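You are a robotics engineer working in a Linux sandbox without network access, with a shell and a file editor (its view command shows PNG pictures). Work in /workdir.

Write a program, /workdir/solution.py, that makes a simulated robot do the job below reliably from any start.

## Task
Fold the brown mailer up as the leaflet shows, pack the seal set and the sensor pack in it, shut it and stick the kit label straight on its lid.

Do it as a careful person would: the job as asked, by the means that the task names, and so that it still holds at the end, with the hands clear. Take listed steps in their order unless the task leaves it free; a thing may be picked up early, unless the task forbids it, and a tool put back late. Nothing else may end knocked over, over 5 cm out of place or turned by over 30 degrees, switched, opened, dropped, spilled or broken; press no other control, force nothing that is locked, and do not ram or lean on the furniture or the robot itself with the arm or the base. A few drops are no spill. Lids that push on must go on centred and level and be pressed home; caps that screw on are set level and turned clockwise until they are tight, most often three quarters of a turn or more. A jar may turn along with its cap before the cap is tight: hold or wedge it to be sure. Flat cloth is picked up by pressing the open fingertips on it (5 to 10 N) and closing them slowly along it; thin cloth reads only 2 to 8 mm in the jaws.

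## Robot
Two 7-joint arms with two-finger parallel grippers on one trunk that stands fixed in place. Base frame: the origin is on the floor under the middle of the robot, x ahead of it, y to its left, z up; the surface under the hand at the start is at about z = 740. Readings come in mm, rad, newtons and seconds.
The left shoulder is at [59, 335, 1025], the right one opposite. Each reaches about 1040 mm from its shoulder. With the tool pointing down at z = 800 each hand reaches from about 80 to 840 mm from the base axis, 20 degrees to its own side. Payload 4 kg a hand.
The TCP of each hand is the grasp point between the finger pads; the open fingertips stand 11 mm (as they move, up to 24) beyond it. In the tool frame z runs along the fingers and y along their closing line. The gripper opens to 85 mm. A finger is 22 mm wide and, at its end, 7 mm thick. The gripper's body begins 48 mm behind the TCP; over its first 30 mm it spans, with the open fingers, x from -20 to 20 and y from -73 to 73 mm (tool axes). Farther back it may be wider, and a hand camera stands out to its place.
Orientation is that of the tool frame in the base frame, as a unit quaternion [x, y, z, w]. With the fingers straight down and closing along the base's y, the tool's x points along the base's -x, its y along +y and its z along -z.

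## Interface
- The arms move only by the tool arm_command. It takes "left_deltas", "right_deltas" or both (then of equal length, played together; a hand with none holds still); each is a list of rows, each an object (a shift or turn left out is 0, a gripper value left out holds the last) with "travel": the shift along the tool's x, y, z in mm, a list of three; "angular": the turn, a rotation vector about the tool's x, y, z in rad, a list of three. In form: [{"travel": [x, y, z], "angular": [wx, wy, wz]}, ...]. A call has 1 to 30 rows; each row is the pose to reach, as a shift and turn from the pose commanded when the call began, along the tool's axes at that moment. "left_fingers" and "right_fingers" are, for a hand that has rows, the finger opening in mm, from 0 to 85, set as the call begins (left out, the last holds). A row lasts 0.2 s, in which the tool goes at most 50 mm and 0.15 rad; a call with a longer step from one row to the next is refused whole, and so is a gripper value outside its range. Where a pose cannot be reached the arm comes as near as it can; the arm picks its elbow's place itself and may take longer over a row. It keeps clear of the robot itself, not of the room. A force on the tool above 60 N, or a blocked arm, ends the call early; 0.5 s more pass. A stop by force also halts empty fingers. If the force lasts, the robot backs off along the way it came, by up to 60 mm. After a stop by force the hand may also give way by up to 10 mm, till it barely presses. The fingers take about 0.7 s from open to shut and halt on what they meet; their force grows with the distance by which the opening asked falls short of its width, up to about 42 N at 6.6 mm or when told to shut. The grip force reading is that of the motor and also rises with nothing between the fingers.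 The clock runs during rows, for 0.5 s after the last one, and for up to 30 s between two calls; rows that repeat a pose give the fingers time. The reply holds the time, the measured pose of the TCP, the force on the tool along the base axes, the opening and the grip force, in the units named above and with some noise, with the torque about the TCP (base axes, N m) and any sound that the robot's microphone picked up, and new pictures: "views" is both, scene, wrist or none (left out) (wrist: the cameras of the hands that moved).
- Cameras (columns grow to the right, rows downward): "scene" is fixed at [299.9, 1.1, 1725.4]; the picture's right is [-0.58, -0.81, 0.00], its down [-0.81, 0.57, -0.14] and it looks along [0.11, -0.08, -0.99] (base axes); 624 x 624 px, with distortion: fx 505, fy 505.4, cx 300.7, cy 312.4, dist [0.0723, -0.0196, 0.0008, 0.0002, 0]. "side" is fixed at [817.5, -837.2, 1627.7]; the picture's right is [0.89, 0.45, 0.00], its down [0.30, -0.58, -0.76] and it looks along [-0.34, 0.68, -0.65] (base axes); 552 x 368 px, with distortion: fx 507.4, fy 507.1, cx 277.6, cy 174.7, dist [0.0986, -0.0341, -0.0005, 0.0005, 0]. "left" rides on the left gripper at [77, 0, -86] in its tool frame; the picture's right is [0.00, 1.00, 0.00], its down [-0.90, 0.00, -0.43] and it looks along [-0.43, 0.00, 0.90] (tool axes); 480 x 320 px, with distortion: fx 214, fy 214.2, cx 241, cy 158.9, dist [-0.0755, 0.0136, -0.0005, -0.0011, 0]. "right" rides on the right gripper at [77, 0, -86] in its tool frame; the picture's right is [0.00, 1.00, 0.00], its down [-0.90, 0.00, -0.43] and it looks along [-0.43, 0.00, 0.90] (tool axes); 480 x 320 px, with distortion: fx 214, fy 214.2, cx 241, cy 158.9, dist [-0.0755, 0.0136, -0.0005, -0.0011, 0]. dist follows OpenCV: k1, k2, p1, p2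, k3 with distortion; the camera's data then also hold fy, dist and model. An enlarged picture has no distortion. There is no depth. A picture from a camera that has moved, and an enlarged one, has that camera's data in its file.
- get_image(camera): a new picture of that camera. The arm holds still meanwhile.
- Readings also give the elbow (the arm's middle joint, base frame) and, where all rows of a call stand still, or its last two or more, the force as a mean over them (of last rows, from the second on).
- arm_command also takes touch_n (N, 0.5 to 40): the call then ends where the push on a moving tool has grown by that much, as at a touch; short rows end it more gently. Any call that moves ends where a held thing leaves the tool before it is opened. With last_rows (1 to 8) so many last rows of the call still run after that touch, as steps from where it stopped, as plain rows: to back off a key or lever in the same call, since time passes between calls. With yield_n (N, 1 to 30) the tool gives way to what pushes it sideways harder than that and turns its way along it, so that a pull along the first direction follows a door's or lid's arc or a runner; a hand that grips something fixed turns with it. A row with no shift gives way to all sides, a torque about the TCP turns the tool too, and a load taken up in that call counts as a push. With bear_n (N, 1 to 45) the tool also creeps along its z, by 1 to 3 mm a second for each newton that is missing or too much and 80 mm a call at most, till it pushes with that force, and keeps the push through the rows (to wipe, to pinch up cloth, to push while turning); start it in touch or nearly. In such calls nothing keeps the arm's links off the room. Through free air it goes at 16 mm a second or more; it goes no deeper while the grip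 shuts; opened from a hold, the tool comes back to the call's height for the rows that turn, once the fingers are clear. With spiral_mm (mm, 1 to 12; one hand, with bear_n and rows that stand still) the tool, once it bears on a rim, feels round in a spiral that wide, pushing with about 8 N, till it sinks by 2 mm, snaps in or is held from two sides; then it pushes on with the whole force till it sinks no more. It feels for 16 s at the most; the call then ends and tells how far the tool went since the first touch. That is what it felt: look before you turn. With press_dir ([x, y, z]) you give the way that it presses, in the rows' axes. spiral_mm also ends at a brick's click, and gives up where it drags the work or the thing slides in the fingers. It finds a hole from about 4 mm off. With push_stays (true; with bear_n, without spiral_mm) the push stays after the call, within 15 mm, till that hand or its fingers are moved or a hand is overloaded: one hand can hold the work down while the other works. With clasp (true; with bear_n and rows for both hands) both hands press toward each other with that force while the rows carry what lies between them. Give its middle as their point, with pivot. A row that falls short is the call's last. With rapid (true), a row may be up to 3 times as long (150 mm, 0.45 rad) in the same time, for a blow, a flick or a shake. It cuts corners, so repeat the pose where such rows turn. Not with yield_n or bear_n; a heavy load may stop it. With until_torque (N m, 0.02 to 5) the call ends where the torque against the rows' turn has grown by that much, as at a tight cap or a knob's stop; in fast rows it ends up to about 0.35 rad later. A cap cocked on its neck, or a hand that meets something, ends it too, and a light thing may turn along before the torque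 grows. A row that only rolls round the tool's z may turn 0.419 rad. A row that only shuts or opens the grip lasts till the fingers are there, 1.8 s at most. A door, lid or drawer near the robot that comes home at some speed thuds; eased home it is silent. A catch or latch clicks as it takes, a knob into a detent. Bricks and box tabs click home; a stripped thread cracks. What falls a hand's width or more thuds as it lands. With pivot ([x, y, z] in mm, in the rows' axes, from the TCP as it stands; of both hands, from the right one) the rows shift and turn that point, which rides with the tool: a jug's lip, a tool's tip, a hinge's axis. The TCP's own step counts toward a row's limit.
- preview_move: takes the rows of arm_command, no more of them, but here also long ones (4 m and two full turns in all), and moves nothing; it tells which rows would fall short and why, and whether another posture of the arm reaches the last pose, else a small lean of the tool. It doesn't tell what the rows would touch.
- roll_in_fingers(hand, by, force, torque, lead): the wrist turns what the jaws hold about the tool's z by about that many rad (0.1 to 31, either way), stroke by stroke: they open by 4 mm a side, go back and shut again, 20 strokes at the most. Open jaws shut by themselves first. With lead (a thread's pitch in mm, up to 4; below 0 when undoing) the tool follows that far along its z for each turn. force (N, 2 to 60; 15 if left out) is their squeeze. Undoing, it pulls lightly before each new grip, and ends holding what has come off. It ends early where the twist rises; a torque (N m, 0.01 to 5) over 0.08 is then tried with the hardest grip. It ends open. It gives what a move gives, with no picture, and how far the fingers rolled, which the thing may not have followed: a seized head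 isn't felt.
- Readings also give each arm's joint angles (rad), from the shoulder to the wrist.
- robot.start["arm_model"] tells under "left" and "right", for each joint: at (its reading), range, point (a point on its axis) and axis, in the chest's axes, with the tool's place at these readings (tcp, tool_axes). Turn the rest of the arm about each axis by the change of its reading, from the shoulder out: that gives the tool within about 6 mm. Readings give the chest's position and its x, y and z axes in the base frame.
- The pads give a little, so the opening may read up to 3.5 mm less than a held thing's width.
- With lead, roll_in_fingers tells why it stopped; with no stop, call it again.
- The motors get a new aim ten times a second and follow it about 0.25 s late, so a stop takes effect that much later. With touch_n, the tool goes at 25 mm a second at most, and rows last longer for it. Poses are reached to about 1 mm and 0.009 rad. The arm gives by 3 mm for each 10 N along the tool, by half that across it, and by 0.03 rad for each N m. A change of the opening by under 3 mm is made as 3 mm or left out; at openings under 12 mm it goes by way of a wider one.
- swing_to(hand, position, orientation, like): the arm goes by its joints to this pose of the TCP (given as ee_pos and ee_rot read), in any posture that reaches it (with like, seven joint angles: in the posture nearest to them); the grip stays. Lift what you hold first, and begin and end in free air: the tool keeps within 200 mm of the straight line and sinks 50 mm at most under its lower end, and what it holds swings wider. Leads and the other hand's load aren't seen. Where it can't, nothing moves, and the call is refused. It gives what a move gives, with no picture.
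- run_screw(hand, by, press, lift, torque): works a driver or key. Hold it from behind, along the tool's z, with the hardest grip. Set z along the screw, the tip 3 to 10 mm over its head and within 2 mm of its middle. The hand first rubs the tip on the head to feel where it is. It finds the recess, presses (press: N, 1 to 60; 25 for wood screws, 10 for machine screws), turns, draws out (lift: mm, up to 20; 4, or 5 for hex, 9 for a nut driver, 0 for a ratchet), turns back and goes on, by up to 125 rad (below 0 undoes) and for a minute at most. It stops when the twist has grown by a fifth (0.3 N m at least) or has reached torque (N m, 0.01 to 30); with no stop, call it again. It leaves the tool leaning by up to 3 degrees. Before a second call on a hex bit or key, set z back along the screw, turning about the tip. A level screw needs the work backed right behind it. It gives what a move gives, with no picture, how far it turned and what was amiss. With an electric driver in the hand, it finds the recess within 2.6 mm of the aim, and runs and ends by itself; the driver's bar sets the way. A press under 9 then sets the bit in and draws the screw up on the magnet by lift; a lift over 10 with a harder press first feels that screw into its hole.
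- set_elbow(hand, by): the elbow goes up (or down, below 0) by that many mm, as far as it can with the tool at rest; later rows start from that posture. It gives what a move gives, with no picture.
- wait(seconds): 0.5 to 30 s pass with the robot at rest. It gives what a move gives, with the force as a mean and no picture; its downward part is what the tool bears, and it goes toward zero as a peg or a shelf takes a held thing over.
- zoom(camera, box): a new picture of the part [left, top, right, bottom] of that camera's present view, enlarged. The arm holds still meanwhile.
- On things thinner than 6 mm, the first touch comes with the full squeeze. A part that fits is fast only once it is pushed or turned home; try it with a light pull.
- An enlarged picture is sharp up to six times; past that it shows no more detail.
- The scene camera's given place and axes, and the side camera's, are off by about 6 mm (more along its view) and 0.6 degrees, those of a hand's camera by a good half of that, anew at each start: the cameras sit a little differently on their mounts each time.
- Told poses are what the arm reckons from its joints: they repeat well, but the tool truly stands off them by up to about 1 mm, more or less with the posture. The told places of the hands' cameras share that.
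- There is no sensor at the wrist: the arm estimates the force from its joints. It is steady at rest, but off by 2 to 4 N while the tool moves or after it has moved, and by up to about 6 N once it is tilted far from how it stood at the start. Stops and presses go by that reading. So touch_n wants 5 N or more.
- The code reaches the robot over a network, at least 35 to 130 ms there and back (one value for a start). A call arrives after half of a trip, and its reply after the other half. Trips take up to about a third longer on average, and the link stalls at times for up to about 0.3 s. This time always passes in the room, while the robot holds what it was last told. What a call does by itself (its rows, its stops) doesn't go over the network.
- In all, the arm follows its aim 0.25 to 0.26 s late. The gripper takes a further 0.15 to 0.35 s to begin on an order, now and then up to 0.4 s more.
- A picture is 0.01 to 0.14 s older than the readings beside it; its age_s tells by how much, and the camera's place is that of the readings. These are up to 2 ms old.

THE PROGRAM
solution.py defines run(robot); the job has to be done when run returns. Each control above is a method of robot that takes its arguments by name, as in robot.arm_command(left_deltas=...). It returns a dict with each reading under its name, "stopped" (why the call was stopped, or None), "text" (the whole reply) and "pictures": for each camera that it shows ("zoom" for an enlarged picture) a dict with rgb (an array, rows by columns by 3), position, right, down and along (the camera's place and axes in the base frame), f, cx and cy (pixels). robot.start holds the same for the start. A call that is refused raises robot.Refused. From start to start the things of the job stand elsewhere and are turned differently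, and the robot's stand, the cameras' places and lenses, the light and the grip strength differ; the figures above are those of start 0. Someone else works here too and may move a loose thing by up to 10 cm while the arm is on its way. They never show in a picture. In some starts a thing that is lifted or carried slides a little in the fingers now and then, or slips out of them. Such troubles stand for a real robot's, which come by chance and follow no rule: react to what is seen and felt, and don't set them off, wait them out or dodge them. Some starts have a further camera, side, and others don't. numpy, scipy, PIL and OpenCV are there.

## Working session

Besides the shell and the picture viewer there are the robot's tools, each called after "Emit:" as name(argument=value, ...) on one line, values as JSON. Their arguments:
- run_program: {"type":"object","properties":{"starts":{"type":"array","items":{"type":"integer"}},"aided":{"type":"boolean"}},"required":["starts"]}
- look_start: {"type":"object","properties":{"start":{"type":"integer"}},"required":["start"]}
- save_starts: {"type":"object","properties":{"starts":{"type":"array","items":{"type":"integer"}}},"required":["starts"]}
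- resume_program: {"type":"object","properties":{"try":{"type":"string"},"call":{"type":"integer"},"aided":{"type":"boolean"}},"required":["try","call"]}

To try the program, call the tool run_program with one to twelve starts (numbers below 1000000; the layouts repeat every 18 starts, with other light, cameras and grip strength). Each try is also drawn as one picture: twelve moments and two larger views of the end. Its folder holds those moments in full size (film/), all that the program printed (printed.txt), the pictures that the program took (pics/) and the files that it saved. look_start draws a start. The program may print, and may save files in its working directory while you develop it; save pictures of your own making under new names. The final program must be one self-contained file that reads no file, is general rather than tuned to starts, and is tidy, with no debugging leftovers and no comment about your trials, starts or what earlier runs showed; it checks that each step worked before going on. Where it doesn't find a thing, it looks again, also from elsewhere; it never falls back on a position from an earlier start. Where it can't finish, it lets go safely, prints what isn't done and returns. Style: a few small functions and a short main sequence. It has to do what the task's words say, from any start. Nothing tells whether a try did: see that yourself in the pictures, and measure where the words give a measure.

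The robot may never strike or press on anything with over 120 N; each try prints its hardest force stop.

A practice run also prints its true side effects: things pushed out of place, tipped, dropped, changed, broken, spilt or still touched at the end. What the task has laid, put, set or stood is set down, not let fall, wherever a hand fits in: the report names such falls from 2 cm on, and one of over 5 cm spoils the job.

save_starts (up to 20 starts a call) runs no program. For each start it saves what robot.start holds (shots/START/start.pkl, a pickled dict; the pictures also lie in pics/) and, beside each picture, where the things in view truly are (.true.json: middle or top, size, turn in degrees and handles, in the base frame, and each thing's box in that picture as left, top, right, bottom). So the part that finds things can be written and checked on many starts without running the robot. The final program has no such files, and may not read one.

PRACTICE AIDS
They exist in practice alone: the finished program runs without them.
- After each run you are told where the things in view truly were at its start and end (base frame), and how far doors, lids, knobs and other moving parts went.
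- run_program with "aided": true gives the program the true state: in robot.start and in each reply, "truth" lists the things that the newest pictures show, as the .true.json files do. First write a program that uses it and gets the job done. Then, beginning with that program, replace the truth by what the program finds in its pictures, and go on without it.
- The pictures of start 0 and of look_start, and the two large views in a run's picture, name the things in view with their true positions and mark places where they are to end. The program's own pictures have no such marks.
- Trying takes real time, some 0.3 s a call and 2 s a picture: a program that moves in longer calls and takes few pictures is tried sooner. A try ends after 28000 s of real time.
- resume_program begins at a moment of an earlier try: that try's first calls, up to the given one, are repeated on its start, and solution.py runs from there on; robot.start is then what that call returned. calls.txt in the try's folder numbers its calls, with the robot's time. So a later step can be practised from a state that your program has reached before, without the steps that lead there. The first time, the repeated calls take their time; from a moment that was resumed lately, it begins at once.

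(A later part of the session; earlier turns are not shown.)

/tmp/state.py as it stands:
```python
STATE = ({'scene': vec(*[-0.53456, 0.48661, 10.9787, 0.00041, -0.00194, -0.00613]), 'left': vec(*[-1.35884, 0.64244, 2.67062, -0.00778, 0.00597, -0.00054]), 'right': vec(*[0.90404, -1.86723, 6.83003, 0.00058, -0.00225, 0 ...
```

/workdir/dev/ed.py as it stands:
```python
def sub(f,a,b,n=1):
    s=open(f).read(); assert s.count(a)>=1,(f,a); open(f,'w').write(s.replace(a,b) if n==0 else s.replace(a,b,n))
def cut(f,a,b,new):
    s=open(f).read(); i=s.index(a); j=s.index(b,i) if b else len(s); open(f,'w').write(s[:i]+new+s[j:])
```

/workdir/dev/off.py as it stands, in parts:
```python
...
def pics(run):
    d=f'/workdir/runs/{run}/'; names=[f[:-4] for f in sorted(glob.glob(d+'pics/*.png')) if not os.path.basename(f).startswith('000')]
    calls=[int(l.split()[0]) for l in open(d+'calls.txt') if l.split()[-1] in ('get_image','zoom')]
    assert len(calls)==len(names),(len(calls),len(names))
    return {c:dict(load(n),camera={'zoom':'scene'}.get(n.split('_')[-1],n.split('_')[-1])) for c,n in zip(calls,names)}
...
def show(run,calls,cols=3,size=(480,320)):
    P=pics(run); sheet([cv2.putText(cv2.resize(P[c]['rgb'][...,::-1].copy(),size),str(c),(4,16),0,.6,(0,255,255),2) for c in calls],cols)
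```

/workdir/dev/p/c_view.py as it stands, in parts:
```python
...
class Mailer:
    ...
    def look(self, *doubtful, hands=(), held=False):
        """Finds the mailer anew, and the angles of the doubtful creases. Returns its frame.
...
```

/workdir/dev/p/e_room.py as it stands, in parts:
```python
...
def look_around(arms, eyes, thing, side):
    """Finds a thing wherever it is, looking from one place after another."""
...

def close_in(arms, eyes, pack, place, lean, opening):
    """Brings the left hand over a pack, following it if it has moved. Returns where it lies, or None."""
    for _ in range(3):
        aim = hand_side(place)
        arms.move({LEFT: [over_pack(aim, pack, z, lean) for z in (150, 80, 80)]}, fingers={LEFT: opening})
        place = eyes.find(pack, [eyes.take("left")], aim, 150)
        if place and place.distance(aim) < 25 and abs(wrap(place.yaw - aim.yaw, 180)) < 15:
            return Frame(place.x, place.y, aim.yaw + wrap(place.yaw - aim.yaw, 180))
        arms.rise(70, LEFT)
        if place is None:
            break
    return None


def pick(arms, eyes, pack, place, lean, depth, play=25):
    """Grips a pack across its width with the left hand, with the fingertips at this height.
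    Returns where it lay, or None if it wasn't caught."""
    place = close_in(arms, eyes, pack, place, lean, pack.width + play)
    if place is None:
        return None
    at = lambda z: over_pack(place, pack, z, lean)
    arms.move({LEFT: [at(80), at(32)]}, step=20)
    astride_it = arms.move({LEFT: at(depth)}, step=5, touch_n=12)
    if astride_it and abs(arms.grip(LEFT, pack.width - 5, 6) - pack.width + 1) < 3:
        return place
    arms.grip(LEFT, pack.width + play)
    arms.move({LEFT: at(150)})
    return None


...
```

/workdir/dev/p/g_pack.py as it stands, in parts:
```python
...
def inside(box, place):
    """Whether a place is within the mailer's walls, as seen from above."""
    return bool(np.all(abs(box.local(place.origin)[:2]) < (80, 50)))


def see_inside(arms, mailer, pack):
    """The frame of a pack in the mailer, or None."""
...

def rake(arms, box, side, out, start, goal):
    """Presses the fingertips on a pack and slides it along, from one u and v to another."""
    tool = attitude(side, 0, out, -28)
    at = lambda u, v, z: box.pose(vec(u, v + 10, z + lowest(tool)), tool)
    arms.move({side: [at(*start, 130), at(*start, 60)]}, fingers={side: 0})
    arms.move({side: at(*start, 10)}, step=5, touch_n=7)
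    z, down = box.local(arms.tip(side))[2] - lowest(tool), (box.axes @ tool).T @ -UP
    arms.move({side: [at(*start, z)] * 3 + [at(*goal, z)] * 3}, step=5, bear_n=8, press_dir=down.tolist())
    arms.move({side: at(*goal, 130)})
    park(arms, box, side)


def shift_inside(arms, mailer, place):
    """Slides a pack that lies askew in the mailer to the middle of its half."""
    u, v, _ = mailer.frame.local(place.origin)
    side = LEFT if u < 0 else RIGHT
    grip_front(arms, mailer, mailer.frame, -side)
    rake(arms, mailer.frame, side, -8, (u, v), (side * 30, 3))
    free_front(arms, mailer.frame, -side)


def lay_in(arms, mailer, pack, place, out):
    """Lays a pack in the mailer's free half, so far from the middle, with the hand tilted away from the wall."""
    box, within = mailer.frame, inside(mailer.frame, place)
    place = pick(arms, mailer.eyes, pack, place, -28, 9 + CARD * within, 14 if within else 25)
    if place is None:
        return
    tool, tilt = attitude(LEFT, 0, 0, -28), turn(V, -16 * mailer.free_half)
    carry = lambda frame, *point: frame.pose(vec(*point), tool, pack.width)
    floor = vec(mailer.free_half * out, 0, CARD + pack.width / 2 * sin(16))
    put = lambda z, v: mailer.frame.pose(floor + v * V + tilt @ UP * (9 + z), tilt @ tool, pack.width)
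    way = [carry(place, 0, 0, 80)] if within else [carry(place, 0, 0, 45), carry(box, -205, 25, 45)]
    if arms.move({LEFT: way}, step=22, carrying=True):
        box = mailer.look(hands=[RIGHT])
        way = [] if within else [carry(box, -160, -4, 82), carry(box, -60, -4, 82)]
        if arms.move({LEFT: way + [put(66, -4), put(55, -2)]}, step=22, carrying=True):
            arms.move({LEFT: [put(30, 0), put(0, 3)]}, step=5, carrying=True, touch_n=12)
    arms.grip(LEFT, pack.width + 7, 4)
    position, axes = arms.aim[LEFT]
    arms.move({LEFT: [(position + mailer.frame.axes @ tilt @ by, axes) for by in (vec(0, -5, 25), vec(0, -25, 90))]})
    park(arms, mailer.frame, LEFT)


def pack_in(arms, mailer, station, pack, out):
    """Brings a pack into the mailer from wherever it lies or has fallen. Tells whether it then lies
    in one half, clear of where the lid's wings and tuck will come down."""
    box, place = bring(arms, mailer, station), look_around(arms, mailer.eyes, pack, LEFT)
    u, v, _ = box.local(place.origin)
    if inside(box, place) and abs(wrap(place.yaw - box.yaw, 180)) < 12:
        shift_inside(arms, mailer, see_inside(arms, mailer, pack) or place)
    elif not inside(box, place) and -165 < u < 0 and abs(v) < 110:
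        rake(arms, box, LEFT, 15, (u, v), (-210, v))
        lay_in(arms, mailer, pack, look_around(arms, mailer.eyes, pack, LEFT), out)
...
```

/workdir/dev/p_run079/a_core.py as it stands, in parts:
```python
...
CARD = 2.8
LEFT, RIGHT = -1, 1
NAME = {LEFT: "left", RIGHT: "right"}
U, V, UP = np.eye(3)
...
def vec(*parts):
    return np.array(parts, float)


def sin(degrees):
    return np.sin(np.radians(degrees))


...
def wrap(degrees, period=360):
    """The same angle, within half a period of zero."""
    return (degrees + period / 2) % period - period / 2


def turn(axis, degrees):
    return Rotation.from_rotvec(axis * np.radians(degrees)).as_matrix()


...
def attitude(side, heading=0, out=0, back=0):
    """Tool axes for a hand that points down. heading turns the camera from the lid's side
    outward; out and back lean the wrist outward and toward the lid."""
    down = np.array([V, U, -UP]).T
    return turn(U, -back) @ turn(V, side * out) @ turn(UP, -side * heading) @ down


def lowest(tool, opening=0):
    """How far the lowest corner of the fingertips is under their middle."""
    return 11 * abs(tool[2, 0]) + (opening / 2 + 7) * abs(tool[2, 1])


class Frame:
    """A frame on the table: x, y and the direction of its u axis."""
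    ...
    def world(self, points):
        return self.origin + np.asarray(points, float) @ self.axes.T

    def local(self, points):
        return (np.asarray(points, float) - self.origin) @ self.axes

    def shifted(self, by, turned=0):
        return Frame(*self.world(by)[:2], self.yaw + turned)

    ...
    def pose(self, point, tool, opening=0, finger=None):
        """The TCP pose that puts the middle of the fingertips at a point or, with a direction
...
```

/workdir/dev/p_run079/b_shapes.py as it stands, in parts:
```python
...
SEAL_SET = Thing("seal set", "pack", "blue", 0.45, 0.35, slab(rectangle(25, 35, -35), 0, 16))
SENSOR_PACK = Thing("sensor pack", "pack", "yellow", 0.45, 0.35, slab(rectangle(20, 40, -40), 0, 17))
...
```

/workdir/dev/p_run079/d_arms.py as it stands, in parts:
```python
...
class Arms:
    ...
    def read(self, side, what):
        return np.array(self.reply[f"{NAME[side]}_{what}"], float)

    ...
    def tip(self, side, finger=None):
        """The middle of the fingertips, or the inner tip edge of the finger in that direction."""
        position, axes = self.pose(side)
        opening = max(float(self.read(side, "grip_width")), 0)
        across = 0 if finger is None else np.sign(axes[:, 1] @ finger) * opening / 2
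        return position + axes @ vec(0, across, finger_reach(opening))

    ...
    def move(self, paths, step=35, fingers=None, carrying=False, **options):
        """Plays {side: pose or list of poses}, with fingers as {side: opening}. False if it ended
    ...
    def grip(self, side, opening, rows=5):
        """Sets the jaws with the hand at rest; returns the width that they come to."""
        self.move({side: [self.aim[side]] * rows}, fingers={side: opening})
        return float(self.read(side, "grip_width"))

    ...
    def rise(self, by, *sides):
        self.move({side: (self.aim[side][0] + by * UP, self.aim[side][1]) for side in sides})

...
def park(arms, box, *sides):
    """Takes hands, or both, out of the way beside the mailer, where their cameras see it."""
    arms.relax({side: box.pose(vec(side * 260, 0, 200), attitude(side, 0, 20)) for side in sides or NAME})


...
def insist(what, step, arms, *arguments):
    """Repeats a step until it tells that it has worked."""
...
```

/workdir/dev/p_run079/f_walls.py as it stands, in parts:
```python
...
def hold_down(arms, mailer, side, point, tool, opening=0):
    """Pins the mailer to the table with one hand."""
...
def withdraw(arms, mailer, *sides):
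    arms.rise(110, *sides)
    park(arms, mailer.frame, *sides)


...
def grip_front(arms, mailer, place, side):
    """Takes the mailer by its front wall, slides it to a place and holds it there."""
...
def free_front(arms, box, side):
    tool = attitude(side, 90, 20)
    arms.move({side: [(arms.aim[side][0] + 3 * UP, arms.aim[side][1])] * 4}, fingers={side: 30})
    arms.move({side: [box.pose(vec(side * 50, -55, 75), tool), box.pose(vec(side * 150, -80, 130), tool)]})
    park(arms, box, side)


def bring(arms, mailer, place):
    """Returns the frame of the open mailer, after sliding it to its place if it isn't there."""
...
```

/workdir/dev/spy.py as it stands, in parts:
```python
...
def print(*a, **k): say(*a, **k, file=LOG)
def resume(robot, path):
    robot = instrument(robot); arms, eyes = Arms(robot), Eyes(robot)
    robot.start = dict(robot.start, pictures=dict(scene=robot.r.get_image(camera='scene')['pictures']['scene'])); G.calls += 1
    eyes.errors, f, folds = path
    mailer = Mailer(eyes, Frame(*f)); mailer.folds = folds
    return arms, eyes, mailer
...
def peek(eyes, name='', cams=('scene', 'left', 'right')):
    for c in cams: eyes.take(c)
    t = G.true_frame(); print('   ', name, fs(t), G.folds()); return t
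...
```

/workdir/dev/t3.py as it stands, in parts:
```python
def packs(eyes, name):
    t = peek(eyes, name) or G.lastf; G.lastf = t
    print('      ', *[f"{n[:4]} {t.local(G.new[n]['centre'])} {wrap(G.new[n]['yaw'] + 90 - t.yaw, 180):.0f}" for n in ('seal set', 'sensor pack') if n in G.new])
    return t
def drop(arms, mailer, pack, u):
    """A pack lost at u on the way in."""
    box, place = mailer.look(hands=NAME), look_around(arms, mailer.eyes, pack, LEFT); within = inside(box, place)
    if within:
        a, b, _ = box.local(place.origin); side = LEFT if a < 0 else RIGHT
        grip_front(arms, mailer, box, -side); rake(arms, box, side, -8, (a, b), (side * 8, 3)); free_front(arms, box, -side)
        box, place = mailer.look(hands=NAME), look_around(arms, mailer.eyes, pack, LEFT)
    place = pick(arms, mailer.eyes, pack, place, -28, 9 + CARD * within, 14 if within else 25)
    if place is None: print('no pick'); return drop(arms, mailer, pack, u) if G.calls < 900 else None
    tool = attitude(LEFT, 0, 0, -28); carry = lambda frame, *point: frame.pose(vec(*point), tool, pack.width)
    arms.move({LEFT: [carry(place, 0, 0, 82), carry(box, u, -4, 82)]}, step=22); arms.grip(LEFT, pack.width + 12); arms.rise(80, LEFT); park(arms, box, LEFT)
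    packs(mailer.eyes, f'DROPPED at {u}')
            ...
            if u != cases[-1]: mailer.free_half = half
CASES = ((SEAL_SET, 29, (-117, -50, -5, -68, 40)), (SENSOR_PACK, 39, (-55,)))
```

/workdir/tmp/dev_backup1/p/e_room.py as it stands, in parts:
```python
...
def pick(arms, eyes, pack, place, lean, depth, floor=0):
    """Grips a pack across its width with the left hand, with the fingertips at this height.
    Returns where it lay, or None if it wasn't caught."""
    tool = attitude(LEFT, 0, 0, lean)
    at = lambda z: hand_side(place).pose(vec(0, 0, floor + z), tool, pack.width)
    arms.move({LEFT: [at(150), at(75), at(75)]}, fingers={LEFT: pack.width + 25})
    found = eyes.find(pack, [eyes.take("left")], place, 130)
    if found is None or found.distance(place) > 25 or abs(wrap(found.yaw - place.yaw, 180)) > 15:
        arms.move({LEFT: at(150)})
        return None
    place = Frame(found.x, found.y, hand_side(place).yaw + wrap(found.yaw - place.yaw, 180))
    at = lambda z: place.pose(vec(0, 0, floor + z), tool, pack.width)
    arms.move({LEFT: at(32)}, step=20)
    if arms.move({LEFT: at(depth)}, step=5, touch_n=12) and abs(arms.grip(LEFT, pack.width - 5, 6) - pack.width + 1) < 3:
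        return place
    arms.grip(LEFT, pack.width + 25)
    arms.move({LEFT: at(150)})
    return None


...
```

View /workdir/runs/085_start117/film.png

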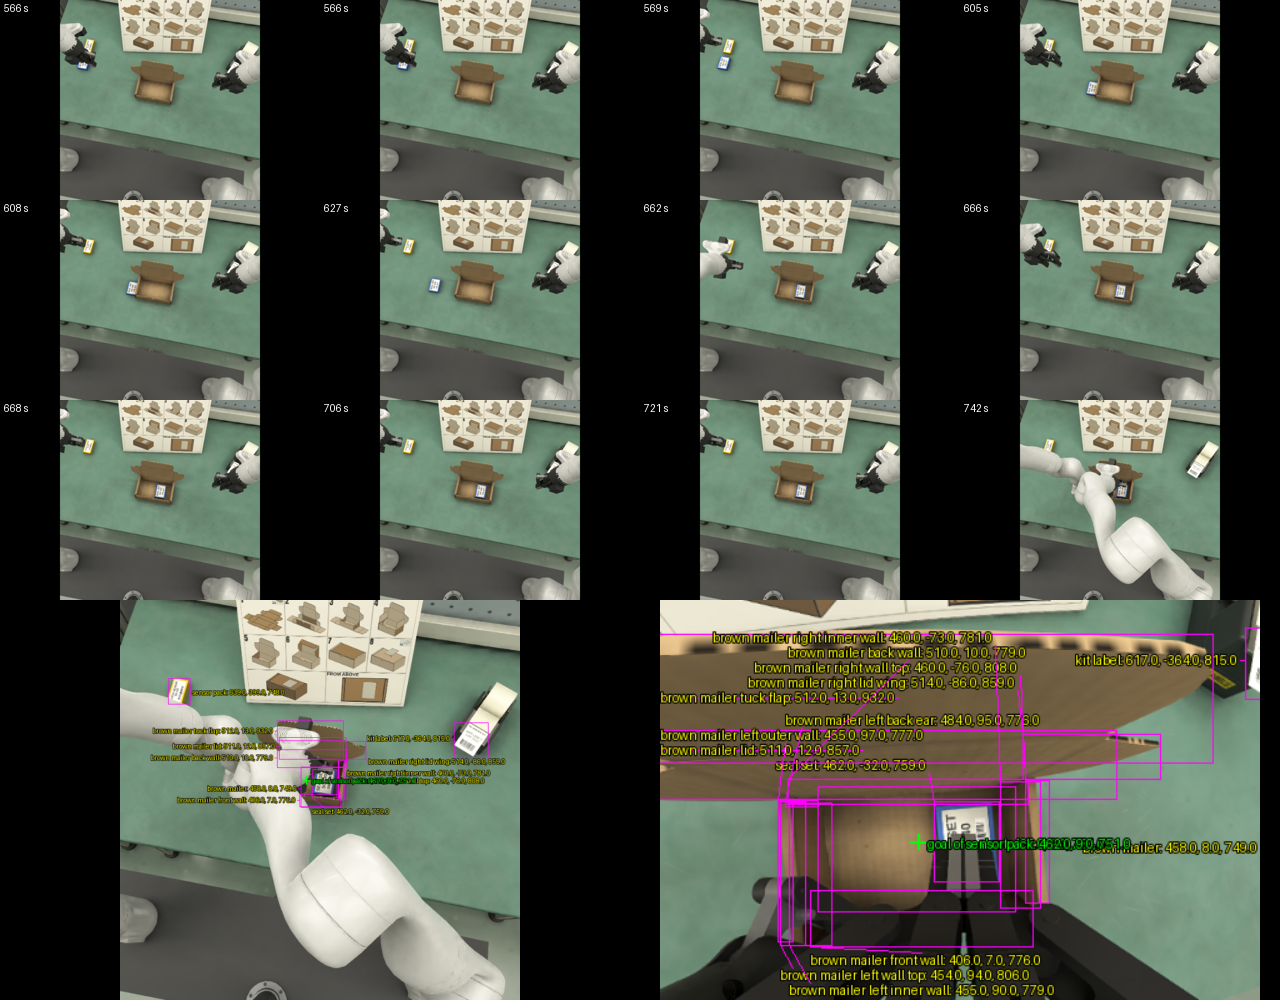

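```bash
cd /workdir/dev; cat ed.py; python3 - <<'E'
s=open('p/g_pack.py').read()
s=s.replace("""    grip_front(arms, mailer, mailer.frame, -side)
    rake(arms, mailer.frame, side, -8, (u, v), (side * 30, 3))
    free_front(arms, mailer.frame, -side)
""","""    rake(arms, mailer.frame, side, -8, (u, v), (side * 30, 3))
""")
open('p/g_pack.py','w').write(s)
s=open('t3.py').read()
s=s.replace("""        grip_front(arms, mailer, box, -side); rake(arms, box, side, -8, (a, b), (side * 8, 3)); free_front(arms, box, -side)
        box, place = mailer.look(hands=NAME), look_around(arms, mailer.eyes, pack, LEFT)
""","""        rake(arms, box, side, -8, (a, b), (side * 4, 3)); packs(mailer.eyes, 'to the middle')
        box, place = mailer.look(hands=NAME), look_around(arms, mailer.eyes, pack, LEFT)
""").replace("G.calls < 900 else None","G.calls < 400 else 1/0").replace("(-117, -50, -5, -68, 40)","(-50, -5, -68, 40)")
open('t3.py','w').write(s)
E
./st.sh 083_start117 315 t3.py
```

```text
def sub(f,a,b,n=1):
    s=open(f).read(); assert s.count(a)>=1,(f,a); open(f,'w').write(s.replace(a,b) if n==0 else s.replace(a,b,n))
def cut(f,a,b,new):
    s=open(f).read(); i=s.index(a); j=s.index(b,i) if b else len(s); open(f,'w').write(s[:i]+new+s[j:])
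```

Emit:
resume_program(try="083_start117", call=315, aided=true)

```text
start 117: the program crashed; ended at 1053 s after 384 calls; force stops 1, the hardest at 60 N; side effects: sk box flap is still touched; sk box front is still touched; picture: runs/086_start117/film.png
truly, at the start (base frame, mm): brown mailer middle [436.0, -105.0, 741.0], turned -83.0 degrees; seal set middle [527.0, 307.0, 748.0], turned -28.0 degrees; brown mailer inside top [440.0, -105.0, 743.0], turned -83.0 degrees; sensor pack middle [298.0, 138.0, 748.0], turned 33.0 degrees; kit label middle [617.0, -364.0, 815.0], turned -115.0 degrees; brown mailer left back ear middle [501.0, 11.0, 741.0], turned to 0.0 degrees (shut 90.0, open 0.0); brown mailer left lid wing middle [582.0, 11.0, 741.0], turned to 0.0 degrees (shut 90.0, open 0.0); brown mailer left inner wall middle [414.0, 73.0, 741.0], turned to -0.0 degrees (shut 90.0, open 0.0); brown mailer left wall top middle [418.0, 42.0, 741.0], turned to -0.0 degrees (shut 90.0, open 0.0); brown mailer left outer wall middle [422.0, 11.0, 741.0], turned to -0.0 degrees (shut 90.0, open 0.0); leaflet middle [780.0, 22.0, 873.0], turned -81.0 degrees; brown mailer lid middle [593.0, -86.0, 741.0], turned to -0.0 degrees (shut 90.0, open 0.0); brown mailer back wall middle [516.0, -96.0, 741.0], turned to -0.0 degrees (shut 90.0, open 0.0); brown mailer right outer wall middle [450.0, -221.0, 741.0], turned to -0.0 degrees (shut 90.0, open 0.0); brown mailer left front ear middle [345.0, -8.0, 741.0], turned to -0.0 degrees (shut 90.0, open 0.0); brown mailer right front ear middle [371.0, -221.0, 741.0], turned to -0.0 degrees (shut 90.0, open 0.0)
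truly, at the end (base frame, mm): brown mailer middle [462.0, 234.0, 741.0], turned -85.0 degrees; seal set middle [466.0, 200.0, 751.0], turned 9.0 degrees; brown mailer inside top [466.0, 234.0, 743.0], turned -85.0 degrees; sensor pack middle [639.0, 399.0, 748.0], turned 1.0 degrees; kit label middle [617.0, -364.0, 815.0], turned -115.0 degrees; brown mailer front wall middle [411.0, 229.0, 770.0], turned to 89.9 degrees (shut 90.0, open 0.0); brown mailer right front ear middle [440.0, 146.0, 769.0], turned to 89.4 degrees (shut 90.0, open 0.0); brown mailer right inner wall middle [469.0, 152.0, 770.0], turned to 85.8 degrees (shut 90.0, open 0.0); brown mailer right wall top middle [469.0, 149.0, 798.0], turned to 93.4 degrees (shut 90.0, open 0.0); brown mailer right outer wall middle [470.0, 145.0, 770.0], turned to 89.5 degrees (shut 90.0, open 0.0); brown mailer right back ear middle [499.0, 151.0, 769.0], turned to 89.4 degrees (shut 90.0, open 0.0); brown mailer back wall middle [514.0, 238.0, 770.0], turned to 89.2 degrees (shut 90.0, open 0.0); brown mailer lid middle [511.0, 238.0, 848.0], turned to 4.4 degrees (shut 90.0, open 0.0); brown mailer left inner wall middle [456.0, 315.0, 772.0], turned to 102.4 degrees (shut 90.0, open 0.0); brown mailer left front ear middle [426.0, 316.0, 769.0], turned to 89.5 degrees (shut 90.0, open 0.0); brown mailer left wall top middle [455.0, 318.0, 799.0], turned to 76.7 degrees (shut 90.0, open 0.0)
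truly, parts that move: brown mailer left back ear turns from 90 (shut) to 0 (open) degrees: 0 at the start, 0 to 89.5 on the way, 89.4 at the end; brown mailer left lid wing turns from 90 (shut) to 0 (open) degrees: 0 at the start, 0 to 0.9 on the way, 0.8 at the end; brown mailer left inner wall turns from 90 (shut) to 0 (open) degrees: -0 at the start, -0 to 102.4 on the way, 102.4 at the end; brown mailer left wall top turns from 90 (shut) to 0 (open) degrees: -0 at the start, -0 to 77.4 on the way, 76.7 at the end; brown mailer left outer wall turns from 90 (shut) to 0 (open) degrees: -0 at the start, -0 to 89.6 on the way, 89.6 at the end; brown mailer lid turns from 90 (shut) to 0 (open) degrees: -0 at the start, -9.1 to 4.4 on the way, 4.4 at the end; brown mailer back wall turns from 90 (shut) to 0 (open) degrees: -0 at the start, -0 to 89.7 on the way, 89.2 at the end; brown mailer right outer wall turns from 90 (shut) to 0 (open) degrees: -0 at the start, -0 to 89.7 on the way, 89.5 at the end
Traceback (most recent call last):
  File "solution.py", line 1449, in run
    drop(arms, mailer, pack, u)
    ~~~~^^^^^^^^^^^^^^^^^^^^^^^
  File "solution.py", line 1440, in drop
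    if place is None: print('no pick'); return drop(arms, mailer, pack, u) if G.calls < 400 else 1/0
                                               ~~~~^^^^^^^^^^^^^^^^^^^^^^^
  File "solution.py", line 1440, in drop
    if place is None: print('no pick'); return drop(arms, mailer, pack, u) if G.calls < 400 else 1/0
                                               ~~~~^^^^^^^^^^^^^^^^^^^^^^^
  File "solution.py", line 1440, in drop
    if place is None: print('no pick'); return drop(arms, mailer, pack, u) if G.calls < 400 else 1/0
                                               ~~~~^^^^^^^^^^^^^^^^^^^^^^^
  File "solution.py", line 1437, in drop
    rake(arms, box, side, -8, (a, b), (side * 4, 3)); packs(mailer.eyes, 'to the middle')
    ~~~~^^^^^^^^^^^^^^^^^^^^^^^^^^^^^^^^^^^^^^^^^^^^
  File "solution.py", line 1032, in rake
    arms.move({side: [at(*start, z)] * 3 + [at(*goal, z)] * 3}, step=5, bear_n=8, press_dir=down.tolist())
    ~~~~~~~~~^^^^^^^^^^^^^^^^^^^^^^^^^^^^^^^^^^^^^^^^^^^^^^^^^^^^^^^^^^^^^^^^^^^^^^^^^^^^^^^^^^^^^^^^^^^^^
  File "solution.py", line 478, in move
    raise Bumped("a hand ran into something")
<run_path>.Bumped: a hand ran into something
```

```bash
cd /workdir; cat runs/086_start117/log.txt | sed 's/lfe=.*//'
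```

```text
    DROPPED at -50 (457,3,-90) 
       seal [-307.   81.    8.] 2 sens [-396.  182.    8.] 1
 #26 t608 bring:907 (444,-51,-93) err[ 53.9 -13.4  -2.7] | 
 #27 t608 grip_front:889 (445,-51,-93) err[ 54.3 -12.4  -2.6] | 
 #29 t614 grip_front:891 (445,-51,-93) err[ 54.4 -12.2  -2.7] | 
   !#44 rake:1030 stopped in row 10 (left hand): touch
    mended (457,1,-90) 
       seal [28.7  4.2 11. ] -0 sens [-397.6  184.     8. ] 1
   !#83 rake:1030 stopped in row 10 (right hand): touch
    to the middle (454,22,-89) rfe=90 lO=90 lT=77 rO=90 rT=76 rI=103
       seal [28.4  4.6 11. ] 0 sens [-374.2  189.9    8. ] 0
   !#100 pick:694 stopped in row 5 (left hand): touch
no pick
   !#110 rake:1030 stopped in row 10 (right hand): touch
    to the middle (450,45,-89) rfe=90 lO=90 lT=77 rO=90 rT=76 rI=103
       seal [28.8  4.4 11. ] -0 sens [-350.3  196.5    8. ] -0
   !#127 pick:694 stopped in row 5 (left hand): touch
no pick
   !#137 rake:1030 stopped in row 10 (right hand): touch
    to the middle (445,66,-88) rfe=90 lO=90 lT=77 lI=102 rO=90 rT=78 rI=101
       seal [28.2  4.  11. ] 0 sens [-326.1  205.3    8. ] -1
   !#154 pick:694 stopped in row 5 (left hand): touch
no pick
   !#164 rake:1030 stopped in row 10 (right hand): touch
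    to the middle (440,88,-87) rfe=89 lO=90 lT=77 lI=102 rO=90 rT=82 rI=98
       seal [28.   4.5 11. ] -0 sens [-299.9  215.9    8. ] -2
   !#181 pick:694 stopped in row 5 (left hand): touch
no pick
   !#191 rake:1030 stopped in row 10 (right hand): touch
    to the middle (436,111,-87) rfe=89 lO=90 lT=77 lI=102 rO=90 rT=85 rI=94
       seal [28.3  4.4 11. ] -0 sens [-276.3  218.7    8. ] -2
   !#208 pick:694 stopped in row 5 (left hand): touch
no pick
   !#218 rake:1030 stopped in row 10 (right hand): touch
    to the middle (431,134,-87) rfe=89 lO=90 lT=77 lI=102 rO=90 rT=87 rI=92
       seal [28.6  4.4 11. ] -0 sens [-252.8  222.3    8. ] -2
   !#235 pick:694 stopped in row 5 (left hand): touch
no pick
   !#245 rake:1030 stopped in row 10 (right hand): touch
    to the middle (424,157,-85) rfe=89 lO=90 lT=77 lI=102 rO=90 rT=89 rI=90
       seal [27.5  4.6 11. ] -0 sens [-221.8  235.8    8. ] -4
   !#262 pick:694 stopped in row 5 (left hand): touch
no pick
   !#272 rake:1030 stopped in row 10 (right hand): touch
    to the middle (420,179,-84) rfe=89 lO=90 lT=77 lI=102 rO=90 rT=93 rI=86
       seal [28.2  4.1 11. ] 0 sens [-196.6  240.5    8. ] -5
   !#289 pick:694 stopped in row 5 (left hand): touch
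no pick
   !#299 rake:1030 stopped in row 10 (right hand): touch
    to the middle (414,200,-84) rfe=89 lO=90 lT=77 lI=102 rO=90 rT=93 rI=86
       seal [28.6  4.1 11. ] 0 sens [-174.9  244.2    8. ] -5
   !#316 pick:694 stopped in row 5 (left hand): touch
no pick
   !#326 rake:1030 stopped in row 10 (right hand): touch
    to the middle (408,222,-83) rfe=89 lO=90 lT=77 lI=102 rO=90 rT=93 rI=86
       seal [28.3  3.7 11. ] -1 sens [-149.4  250.     8. ] -6
   !#343 pick:694 stopped in row 5 (left hand): touch
no pick
   !#353 rake:1030 stopped in row 10 (right hand): touch
    to the middle (403,243,-83) B=90 rfe=89 lT=77 lI=102 rO=90 rT=93 rI=86
       seal [28.3  3.5 11. ] -0 sens [-126.1  253.5    8. ] -6
 #363 t1027 drop:1438 (403,240,-83) err[ 2.6 -0.1 -0.1] | B=90 rfe=89 lT=77 lI=102 rO=90 rT=93 rI=86
   !#373 pick:694 stopped in row 5 (left hand): touch
no pick
   !#383 rake:1030 stopped in row 10 (right hand): touch
   !#384 rake:1032 stopped in row 7 (right hand): the force on the tool passed its limit at 60 N (the readings are from after the stop)
```

```bash
cd /workdir; ls runs/086_start117/pics | head -60 | grep png | tr '\n' ' '; head -22 runs/086_start117/joints.txt | sed -E 's/(-?[0-9]\.[0-9]{2} ){7}//g'; cat dev/off.py; sed -n 312,345p runs/086_start117/calls.txt | tr '\n' ';'
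```

```text
361_right.png 362_scene.png 363_zoom.png 364_left.png 365_right.png 367_scene.png 368_left.png 370_left.png 379_scene.png 380_left.png 381_right.png 382_zoom.png 383_left.png 384_right.png 385_zoom.png 386_left.png 387_right.png 388_zoom.png 390_zoom.png 398_zoom.png 399_left.png 400_right.png 402_scene.png 403_left.png 411_scene.png 412_left.png 414_left.png 419_zoom.png 420_right.png 427_zoom.png 5 look_around:592 l [ 492.  329. 1043.] F[-1. -1.  1.] w75 g0 | r [ 456. -266.  963.] F[ 1.  1. -1.] w30 g0 |
8 close_in:676 l [528. 306. 839.] F[-2.  1.  1.] w75 g0 | r [ 456. -266.  963.] F[ 0.  2. -2.] w30 g0 |
10 pick:693 l [527. 308. 791.] F[-1. -0.  2.] w75 g0 | r [ 456. -266.  963.] F[ 0.  2. -2.] w30 g0 |
11 pick:694 l [527. 309. 768.] F[-1. -2.  0.] w75 g0 | r [ 456. -266.  963.] F[ 1.  2. -2.] w30 g0 |
12 pick:695 l [527. 309. 768.] F[-1. -2.  1.] w49 g16 | r [ 456. -266.  963.] F[ 1.  2. -2.] w30 g0 |
13 drop:1442 l [442.  52. 841.] F[-3.  1.  0.] w49 g16 | r [ 456. -266.  963.] F[ 0.  1. -1.] w30 g0 |
14 drop:1442 l [442.  52. 841.] F[-3.  1.  0.] w62 g0 | r [ 456. -266.  963.] F[ 0.  1. -1.] w30 g0 |
15 drop:1442 l [442.  52. 921.] F[ 0. -1.  0.] w62 g0 | r [ 456. -266.  963.] F[ 0.  1. -1.] w30 g0 |
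16 relax:511 l [455. 270. 963.] F[-2. -1.  1.] w62 g0 | r [ 456. -266.  963.] F[-0.  1. -2.] w30 g0 |
17 relax:514 l [455. 270. 962.] F[-0. -0. -1.] w62 g0 | r [ 456. -266.  963.] F[ 0.  1. -3.] w30 g0 |
28 grip_front:890 l [396.  24. 862.] F[0. 0. 0.] w50 g0 | r [ 456. -266.  963.] F[-1.  2. -3.] w30 g0 |
30 grip_front:892 l [395.  -7. 792.] F[-0. -2. -0.] w50 g0 | r [ 456. -266.  963.] F[-1.  2. -3.] w30 g0 |
31 grip_front:893 l [396.  -7. 792.] F[-0. -1.  1.] w3 g25 | r [ 456. -266.  963.] F[-1.  2. -3.] w30 g0 |
32 grip_front:894 l [404.  41. 792.] F[ 1. -0.  9.] w3 g25 | r [ 456. -266.  963.] F[-1.  2. -3.] w30 g0 |
33 free_front:900 l [403.  42. 791.] F[-1. -1. -1.] w30 g0 | r [ 456. -266.  963.] F[-1.  2. -3.] w30 g0 |
34 free_front:901 l [375. 159. 892.] F[-1. -0. -1.] w30 g0 | r [ 456. -266.  963.] F[-1.  1. -3.] w30 g0 |
35 relax:511 l [456. 269. 962.] F[-0. -1.  1.] w30 g0 | r [ 456. -266.  963.] F[-0.  1. -3.] w30 g0 |
36 relax:514 l [455. 268. 962.] F[-1. -1. -0.] w30 g0 | r [ 456. -266.  963.] F[-1.  2. -3.] w30 g0 |
40 look_around:592 l [ 492.  330. 1042.] F[-3. -1.  1.] w30 g0 | r [ 456. -266.  963.] F[-0.  2. -3.] w30 g0 |
43 rake:1029 l [458. 122. 827.] F[ 0. -1.  1.] w0 g24 | r [ 456. -266.  963.] F[-0.  1. -2.] w30 g0 |
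44 rake:1030 l [458. 122. 782.] F[-2. -2.  2.] w0 g24 | r [ 456. -266.  963.] F[-1.  2. -2.] w30 g0 |
45 rake:1032 l [459. 215. 782.] F[-1. -1.  9.] w0 g24 | r [ 456. -266.  963.] F[-1.  2. -2.] w30 g0 |
"""Offline helpers: exec this."""
import pickle,json,glob,time,sys,os
exec(''.join(open(f).read() for f in sorted(glob.glob('/workdir/dev/p/*.py'))))
np.set_printoptions(precision=1,suppress=True,linewidth=200)
def mk(p,centre,radius,cell): return View(p,np.array(p['position']),np.array([p['right'],p['down'],p['along']]).T,centre,radius,cell)
def load(path):
    p=json.load(open(path+'.json')); p['rgb']=cv2.imread(path+'.png')[...,::-1].copy(); return p
def flat_rgb(p,v):
    n=len(v.seen['table']); t=np.arange(n)*v.cell; G=np.dstack([*np.meshgrid(v.corner[0]+t,v.corner[1]+t),np.full((n,n),v.level)])
    r=((G-v.eye)@v.axes); x,y=r[...,0]/r[...,2],r[...,1]/r[...,2]; k=p.get('dist',[0]*5); r2=x*x+y*y; b=1+r2*(k[0]+r2*k[1])
    return cv2.remap(p['rgb'][...,::-1].copy(),(p['cx']+p['f']*x*b).astype('f4'),(p['cy']+p.get('fy',p['f'])*y*b).astype('f4'),1)
def upright(im): return im[::-1,::-1].swapaxes(0,1).copy()
def draw(p,v,f,B,pts=(),k=1):
    im=cv2.resize(flat_rgb(p,v),None,fx=k,fy=k,interpolation=cv2.INTER_CUBIC); px=lambda q:((q-v.corner)/v.cell+.5)*k-.5
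    for o in v.outlines(f,B): cv2.polylines(im,[np.int32(px(o)*16)],True,(255,255,0),1,cv2.LINE_AA,4)
    for q in pts: cv2.circle(im,tuple(np.int32(px(q)*16)),12,(0,0,255),-1,cv2.LINE_AA,4)
    return upright(im)
def shot(i):
    S=pickle.load(open(f'/workdir/shots/{i}/start.pkl','rb')); T={t['name']:t for f in glob.glob(f'/workdir/shots/{i}/pics/*.true.json') for t in json.load(open(f))['things']}
    return S,T
def sheet(ims,cols,path='/workdir/tmp/a.png'):
    ims=list(ims)+[ims[0]*0]*(-len(ims)%cols); cv2.imwrite(path,np.vstack([np.hstack(ims[k:k+cols]) for k in range(0,len(ims),cols)]))
def pics(run):
    d=f'/workdir/runs/{run}/'; names=[f[:-4] for f in sorted(glob.glob(d+'pics/*.png')) if not os.path.basename(f).startswith('000')]
    calls=[int(l.split()[0]) for l in open(d+'calls.txt') if l.split()[-1] in ('get_image','zoom')]
    assert len(calls)==len(names),(len(calls),len(names))
    return {c:dict(load(n),camera={'zoom':'scene'}.get(n.split('_')[-1],n.split('_')[-1])) for c,n in zip(calls,names)}
def eyes_of(run,call):
    c=max(k for k in (int(os.path.basename(f)[2:-4]) for f in glob.glob(f'/workdir/runs/{run}/st*.pkl')) if k<=call)
    e=Eyes(None); e.errors,f,folds=pickle.load(open(f'/workdir/runs/{run}/st{c}.pkl','rb')); return e,Frame(*f),folds
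def show(run,calls,cols=3,size=(480,320)):
    P=pics(run); sheet([cv2.putText(cv2.resize(P[c]['rgb'][...,::-1].copy(),size),str(c),(4,16),0,.6,(0,255,255),2) for c in calls],cols)
312 582.6 s arm_command;313 582.7 s zoom;314 582.8 s get_image;315 582.9 s get_image;316 583.0 s get_image;317 583.1 s zoom;318 583.2 s get_image;319 583.4 s get_image;320 585.6 s arm_command;321 585.7 s get_image;322 585.8 s get_image;323 588.2 s arm_command;324 588.3 s get_image;325 590.3 s arm_command;326 591.9 s arm_command;327 594.3 s arm_command;328 598.4 s arm_command;329 600.4 s arm_command;330 601.6 s arm_command;331 603.6 s arm_command;332 607.9 s swing_to;333 608.0 s get_image;334 608.1 s get_image;335 608.2 s get_image;336 608.3 s zoom;337 608.4 s get_image;338 608.5 s get_image;339 608.9 s zoom;340 609.0 s get_image;341 609.1 s get_image;342 609.6 s zoom;343 613.5 s arm_command;344 613.6 s zoom;345 615.9 s arm_command;
```

```bash
cd /workdir/dev; python3 -c "
exec(open('off.py').read())
show('086_start117',[333,334,335,336,337,338,339,342,344],3,(420,330))"
```

```text
Traceback (most recent call last):
  File "<string>", line 3, in <module>
    show('086_start117',[333,334,335,336,337,338,339,342,344],3,(420,330))
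    ~~~~^^^^^^^^^^^^^^^^^^^^^^^^^^^^^^^^^^^^^^^^^^^^^^^^^^^^^^^^^^^^^^^^^^
  File "<string>", line 32, in show
  File "<string>", line 26, in pics
AssertionError: (286, 196)
```

View /workdir/tmp/a.png

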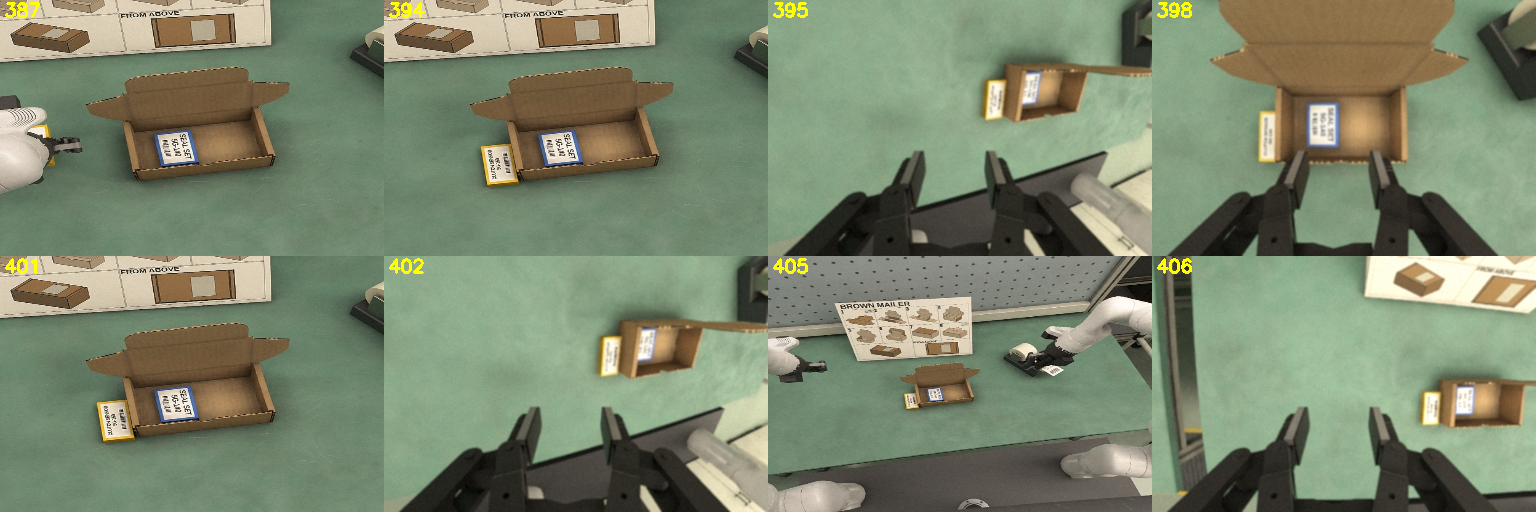

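```bash
cd /workdir/dev; sed -i 's/    assert len(calls)==len(names),(len(calls),len(names))/    calls=calls[-len(names):]/' off.py; python3 -c "
exec(open('off.py').read())
P=pics('086_start117'); print([(c,P[c]['camera']) for c in P][:24])
show('086_start117',[333,334,335,336,337,338,339,342,344],3,(420,330))"
```

```text
[(315, 'right'), (316, 'scene'), (317, 'scene'), (318, 'left'), (319, 'right'), (321, 'scene'), (322, 'left'), (324, 'left'), (333, 'scene'), (334, 'left'), (335, 'right'), (336, 'scene'), (337, 'left'), (338, 'right'), (339, 'scene'), (340, 'left'), (341, 'right'), (342, 'scene'), (344, 'scene'), (352, 'scene'), (353, 'left'), (354, 'right'), (356, 'scene'), (357, 'left')]
```

View /workdir/tmp/a.png

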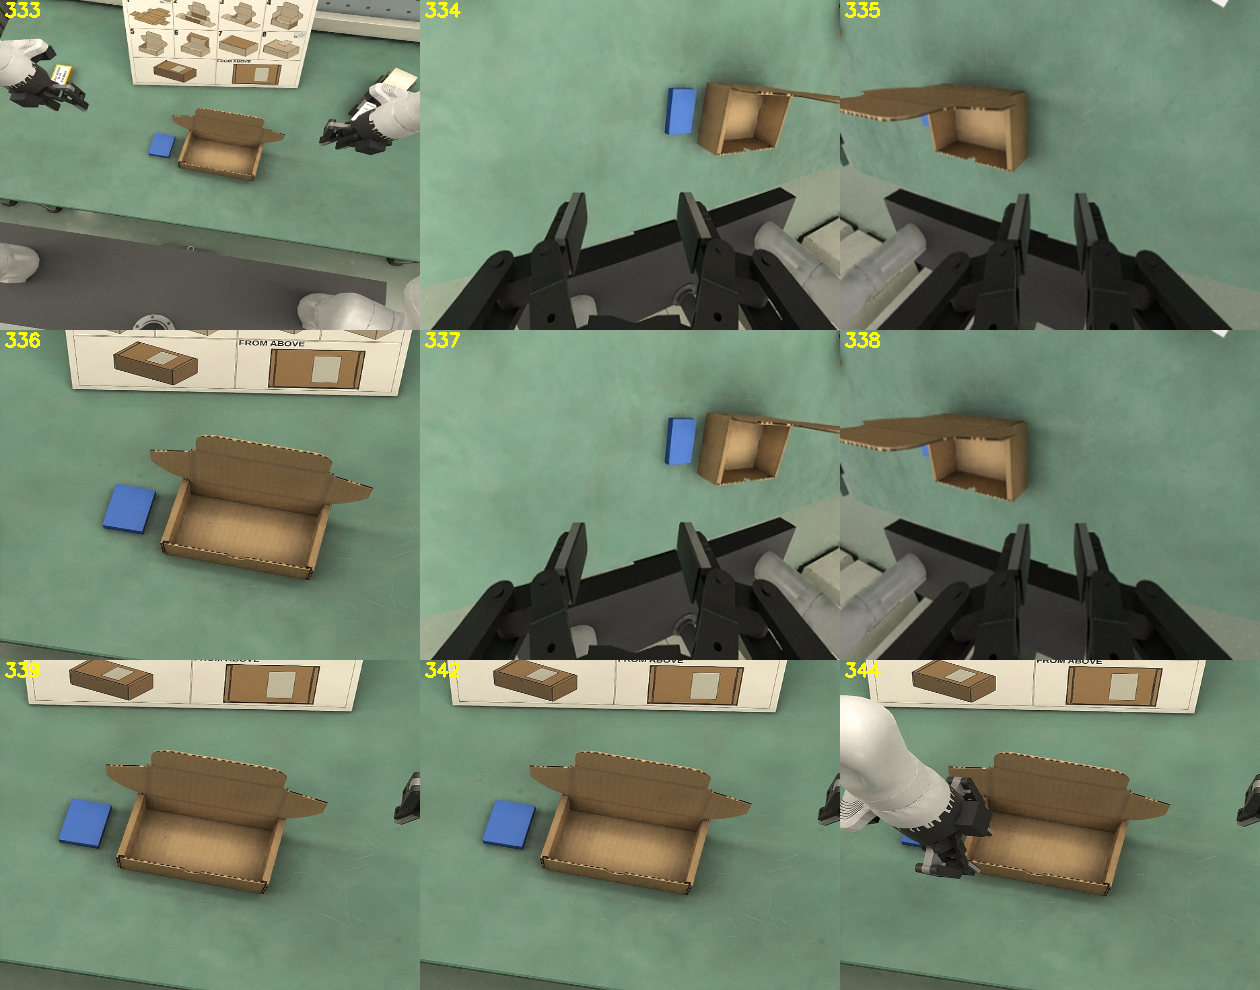

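```bash
cd /workdir/dev; python3 - <<'E'
exec(open('ed.py').read())
f='p/g_pack.py'
cut(f,'def shift_inside',None,'''def shift_inside(arms, mailer, place):
    """Slides a pack that lies badly in the mailer to the middle of its half, and squares it on the back wall."""
    u, v, _ = mailer.frame.local(place.origin)
    side = LEFT if u < 0 else RIGHT
    hold_down(arms, mailer, -side, vec(-side * 77, -10, 57), attitude(-side, 90, 35))
    rake(arms, mailer.frame, side, -8, (u, v), (side * 30, v), (side * 30, 18))
    withdraw(arms, mailer, -side)


def lies_well(box, pack, place):
    """Whether a pack lies in one half, clear of where the lid's wings and tuck will come down."""
    u, v, _ = box.local(place.world(pack.bodies[0])).T
    return abs(u.mean()) > 22 and abs(u).max() < 62 and v.min() > -44


def lay_in(arms, mailer, pack, place, out):
    """Lays a pack in the mailer's free half, so far from the middle, with the hand tilted away from the wall."""
    place = pick(arms, mailer.eyes, pack, place, -28, 9)
    if place is None:
        return
    tool, tilt = attitude(LEFT, 0, 0, -28), turn(V, -16 * mailer.free_half)
    carry = lambda *point, frame=None: (frame or mailer.frame).pose(vec(*point), tool, pack.width)
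    floor = vec(mailer.free_half * out, 0, CARD + pack.width / 2 * sin(16))
    put = lambda z, v: mailer.frame.pose(floor + v * V + tilt @ UP * (9 + z), tilt @ tool, pack.width)
    if arms.move({LEFT: [carry(0, 0, 45, frame=place), carry(-205, 25, 45)]}, step=22, carrying=True):
        mailer.look(hands=[RIGHT])
        way = [carry(-160, -4, 82), carry(-60, -4, 82), put(66, -4), put(55, -2)]
        if arms.move({LEFT: way}, step=22, carrying=True):
            arms.move({LEFT: [put(30, 0), put(0, 3)]}, step=5, carrying=True, touch_n=12)
    arms.grip(LEFT, pack.width + 7, 4)
    position, axes = arms.aim[LEFT]
    arms.move({LEFT: [(position + mailer.frame.axes @ tilt @ by, axes) for by in (vec(0, -5, 25), vec(0, -25, 90))]})
    park(arms, mailer.frame, LEFT)


def pack_in(arms, mailer, station, pack, out):
    """Brings a pack into the mailer from wherever it lies or has fallen. Tells whether it is in."""
    box, place = bring(arms, mailer, station), look_around(arms, mailer.eyes, pack, LEFT)
    u, v, _ = box.local(place.origin)
    if not inside(box, place):
        if -165 < u < 0 and abs(v) < 110:
            rake(arms, box, LEFT, 15, (u, v), (-210, v))
            place = look_around(arms, mailer.eyes, pack, LEFT)
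        lay_in(arms, mailer, pack, place, out)
    for _ in range(3):
        place = see_inside(arms, mailer, pack)
        if place is None:
            return False
        mailer.free_half = LEFT if mailer.frame.local(place.origin)[0] >= 0 else RIGHT
        if lies_well(mailer.frame, pack, place):
            break
        shift_inside(arms, mailer, place)
    return True


''')
cut(f,'def rake','def shift_inside','''def rake(arms, box, side, out, start, *way):
    """Presses the fingertips on a pack and slides it along a way, given in u and v."""
    tool = attitude(side, 0, out, -28)
    at = lambda u, v, z: box.pose(vec(u, v + 10, z + lowest(tool)), tool)
    arms.move({side: [at(*start, 130), at(*start, 60)]}, fingers={side: 0})
    arms.move({side: at(*start, 10)}, step=5, touch_n=7)
    z, down = box.local(arms.tip(side))[2] - lowest(tool), (box.axes @ tool).T @ -UP
    way = [at(*point, z) for point in (start, *way) for _ in range(3)]
    arms.move({side: way}, step=5, bear_n=8, press_dir=down.tolist())
    arms.move({side: (arms.aim[side][0] + box.axes @ vec(0, -25, 110), arms.aim[side][1])})
    park(arms, box, side)


''')
f='p/e_room.py'
sub(f,'def pick(arms, eyes, pack, place, lean, depth, play=25):','def pick(arms, eyes, pack, place, lean, depth):')
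sub(f,'close_in(arms, eyes, pack, place, lean, pack.width + play)','close_in(arms, eyes, pack, place, lean)')
sub(f,'def close_in(arms, eyes, pack, place, lean, opening):','def close_in(arms, eyes, pack, place, lean):')
sub(f,'for z in (150, 80, 80)]}, fingers={LEFT: opening})','for z in (150, 80, 80)]}, fingers={LEFT: pack.width + 25})')
sub(f,'arms.grip(LEFT, pack.width + play)','arms.grip(LEFT, pack.width + 25)')
E
cat > t3.py <<'E'
def packs(eyes, name):
    t = peek(eyes, name) or G.lastf; G.lastf = t
    print('      ', *[f"{n[:4]} {t.local(G.new[n]['centre'])} {wrap(G.new[n]['yaw'] + 90 - t.yaw, 180):.0f}" for n in ('seal set', 'sensor pack') if n in G.new])
    return t
def drop(arms, mailer, pack, u, v, skew):
    """A pack lost at u on the way in."""
    for _ in range(3):
        place = pick(arms, mailer.eyes, pack, look_around(arms, mailer.eyes, pack, LEFT), -28, 9)
        if place: break
    tool = attitude(LEFT, 0, 0, -28); carry = lambda frame, *point: frame.pose(vec(*point), tool, pack.width)
    arms.move({LEFT: [carry(place, 0, 0, 45), carry(mailer.frame, -205, 25, 45)]}, step=22); box = mailer.look(hands=[RIGHT])
    arms.move({LEFT: [carry(box, -160, v, 82), carry(box.shifted(vec(u, v, 0), skew), 0, 0, 82)]}, step=22); arms.grip(LEFT, pack.width + 12); arms.rise(80, LEFT); park(arms, box, LEFT)
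    packs(mailer.eyes, f'DROPPED at {u}')
shift0 = shift_inside
def shift_inside(arms, mailer, place):
    shift0(arms, mailer, place); packs(mailer.eyes, 'shifted')
def run(robot):
    arms, eyes, mailer = resume(robot, STATE)
    for pack, out, case in CASES:
        if case: drop(arms, mailer, pack, *case)
        insist('pack', pack_in, arms, mailer, Frame(455, 0), pack, out); packs(eyes, 'mended')
    for step in (fold_lid, shut_lid): insist('lid', step, arms, mailer, Frame(435, 100))
CASES = ((SEAL_SET, 29, (-50, -4, 0)), (SENSOR_PACK, 39, (52, -4, 15)))
E
./st.sh 083_start117 315 t3.py; awk 'length>120' p/*.py
```

```text
(no output)
```

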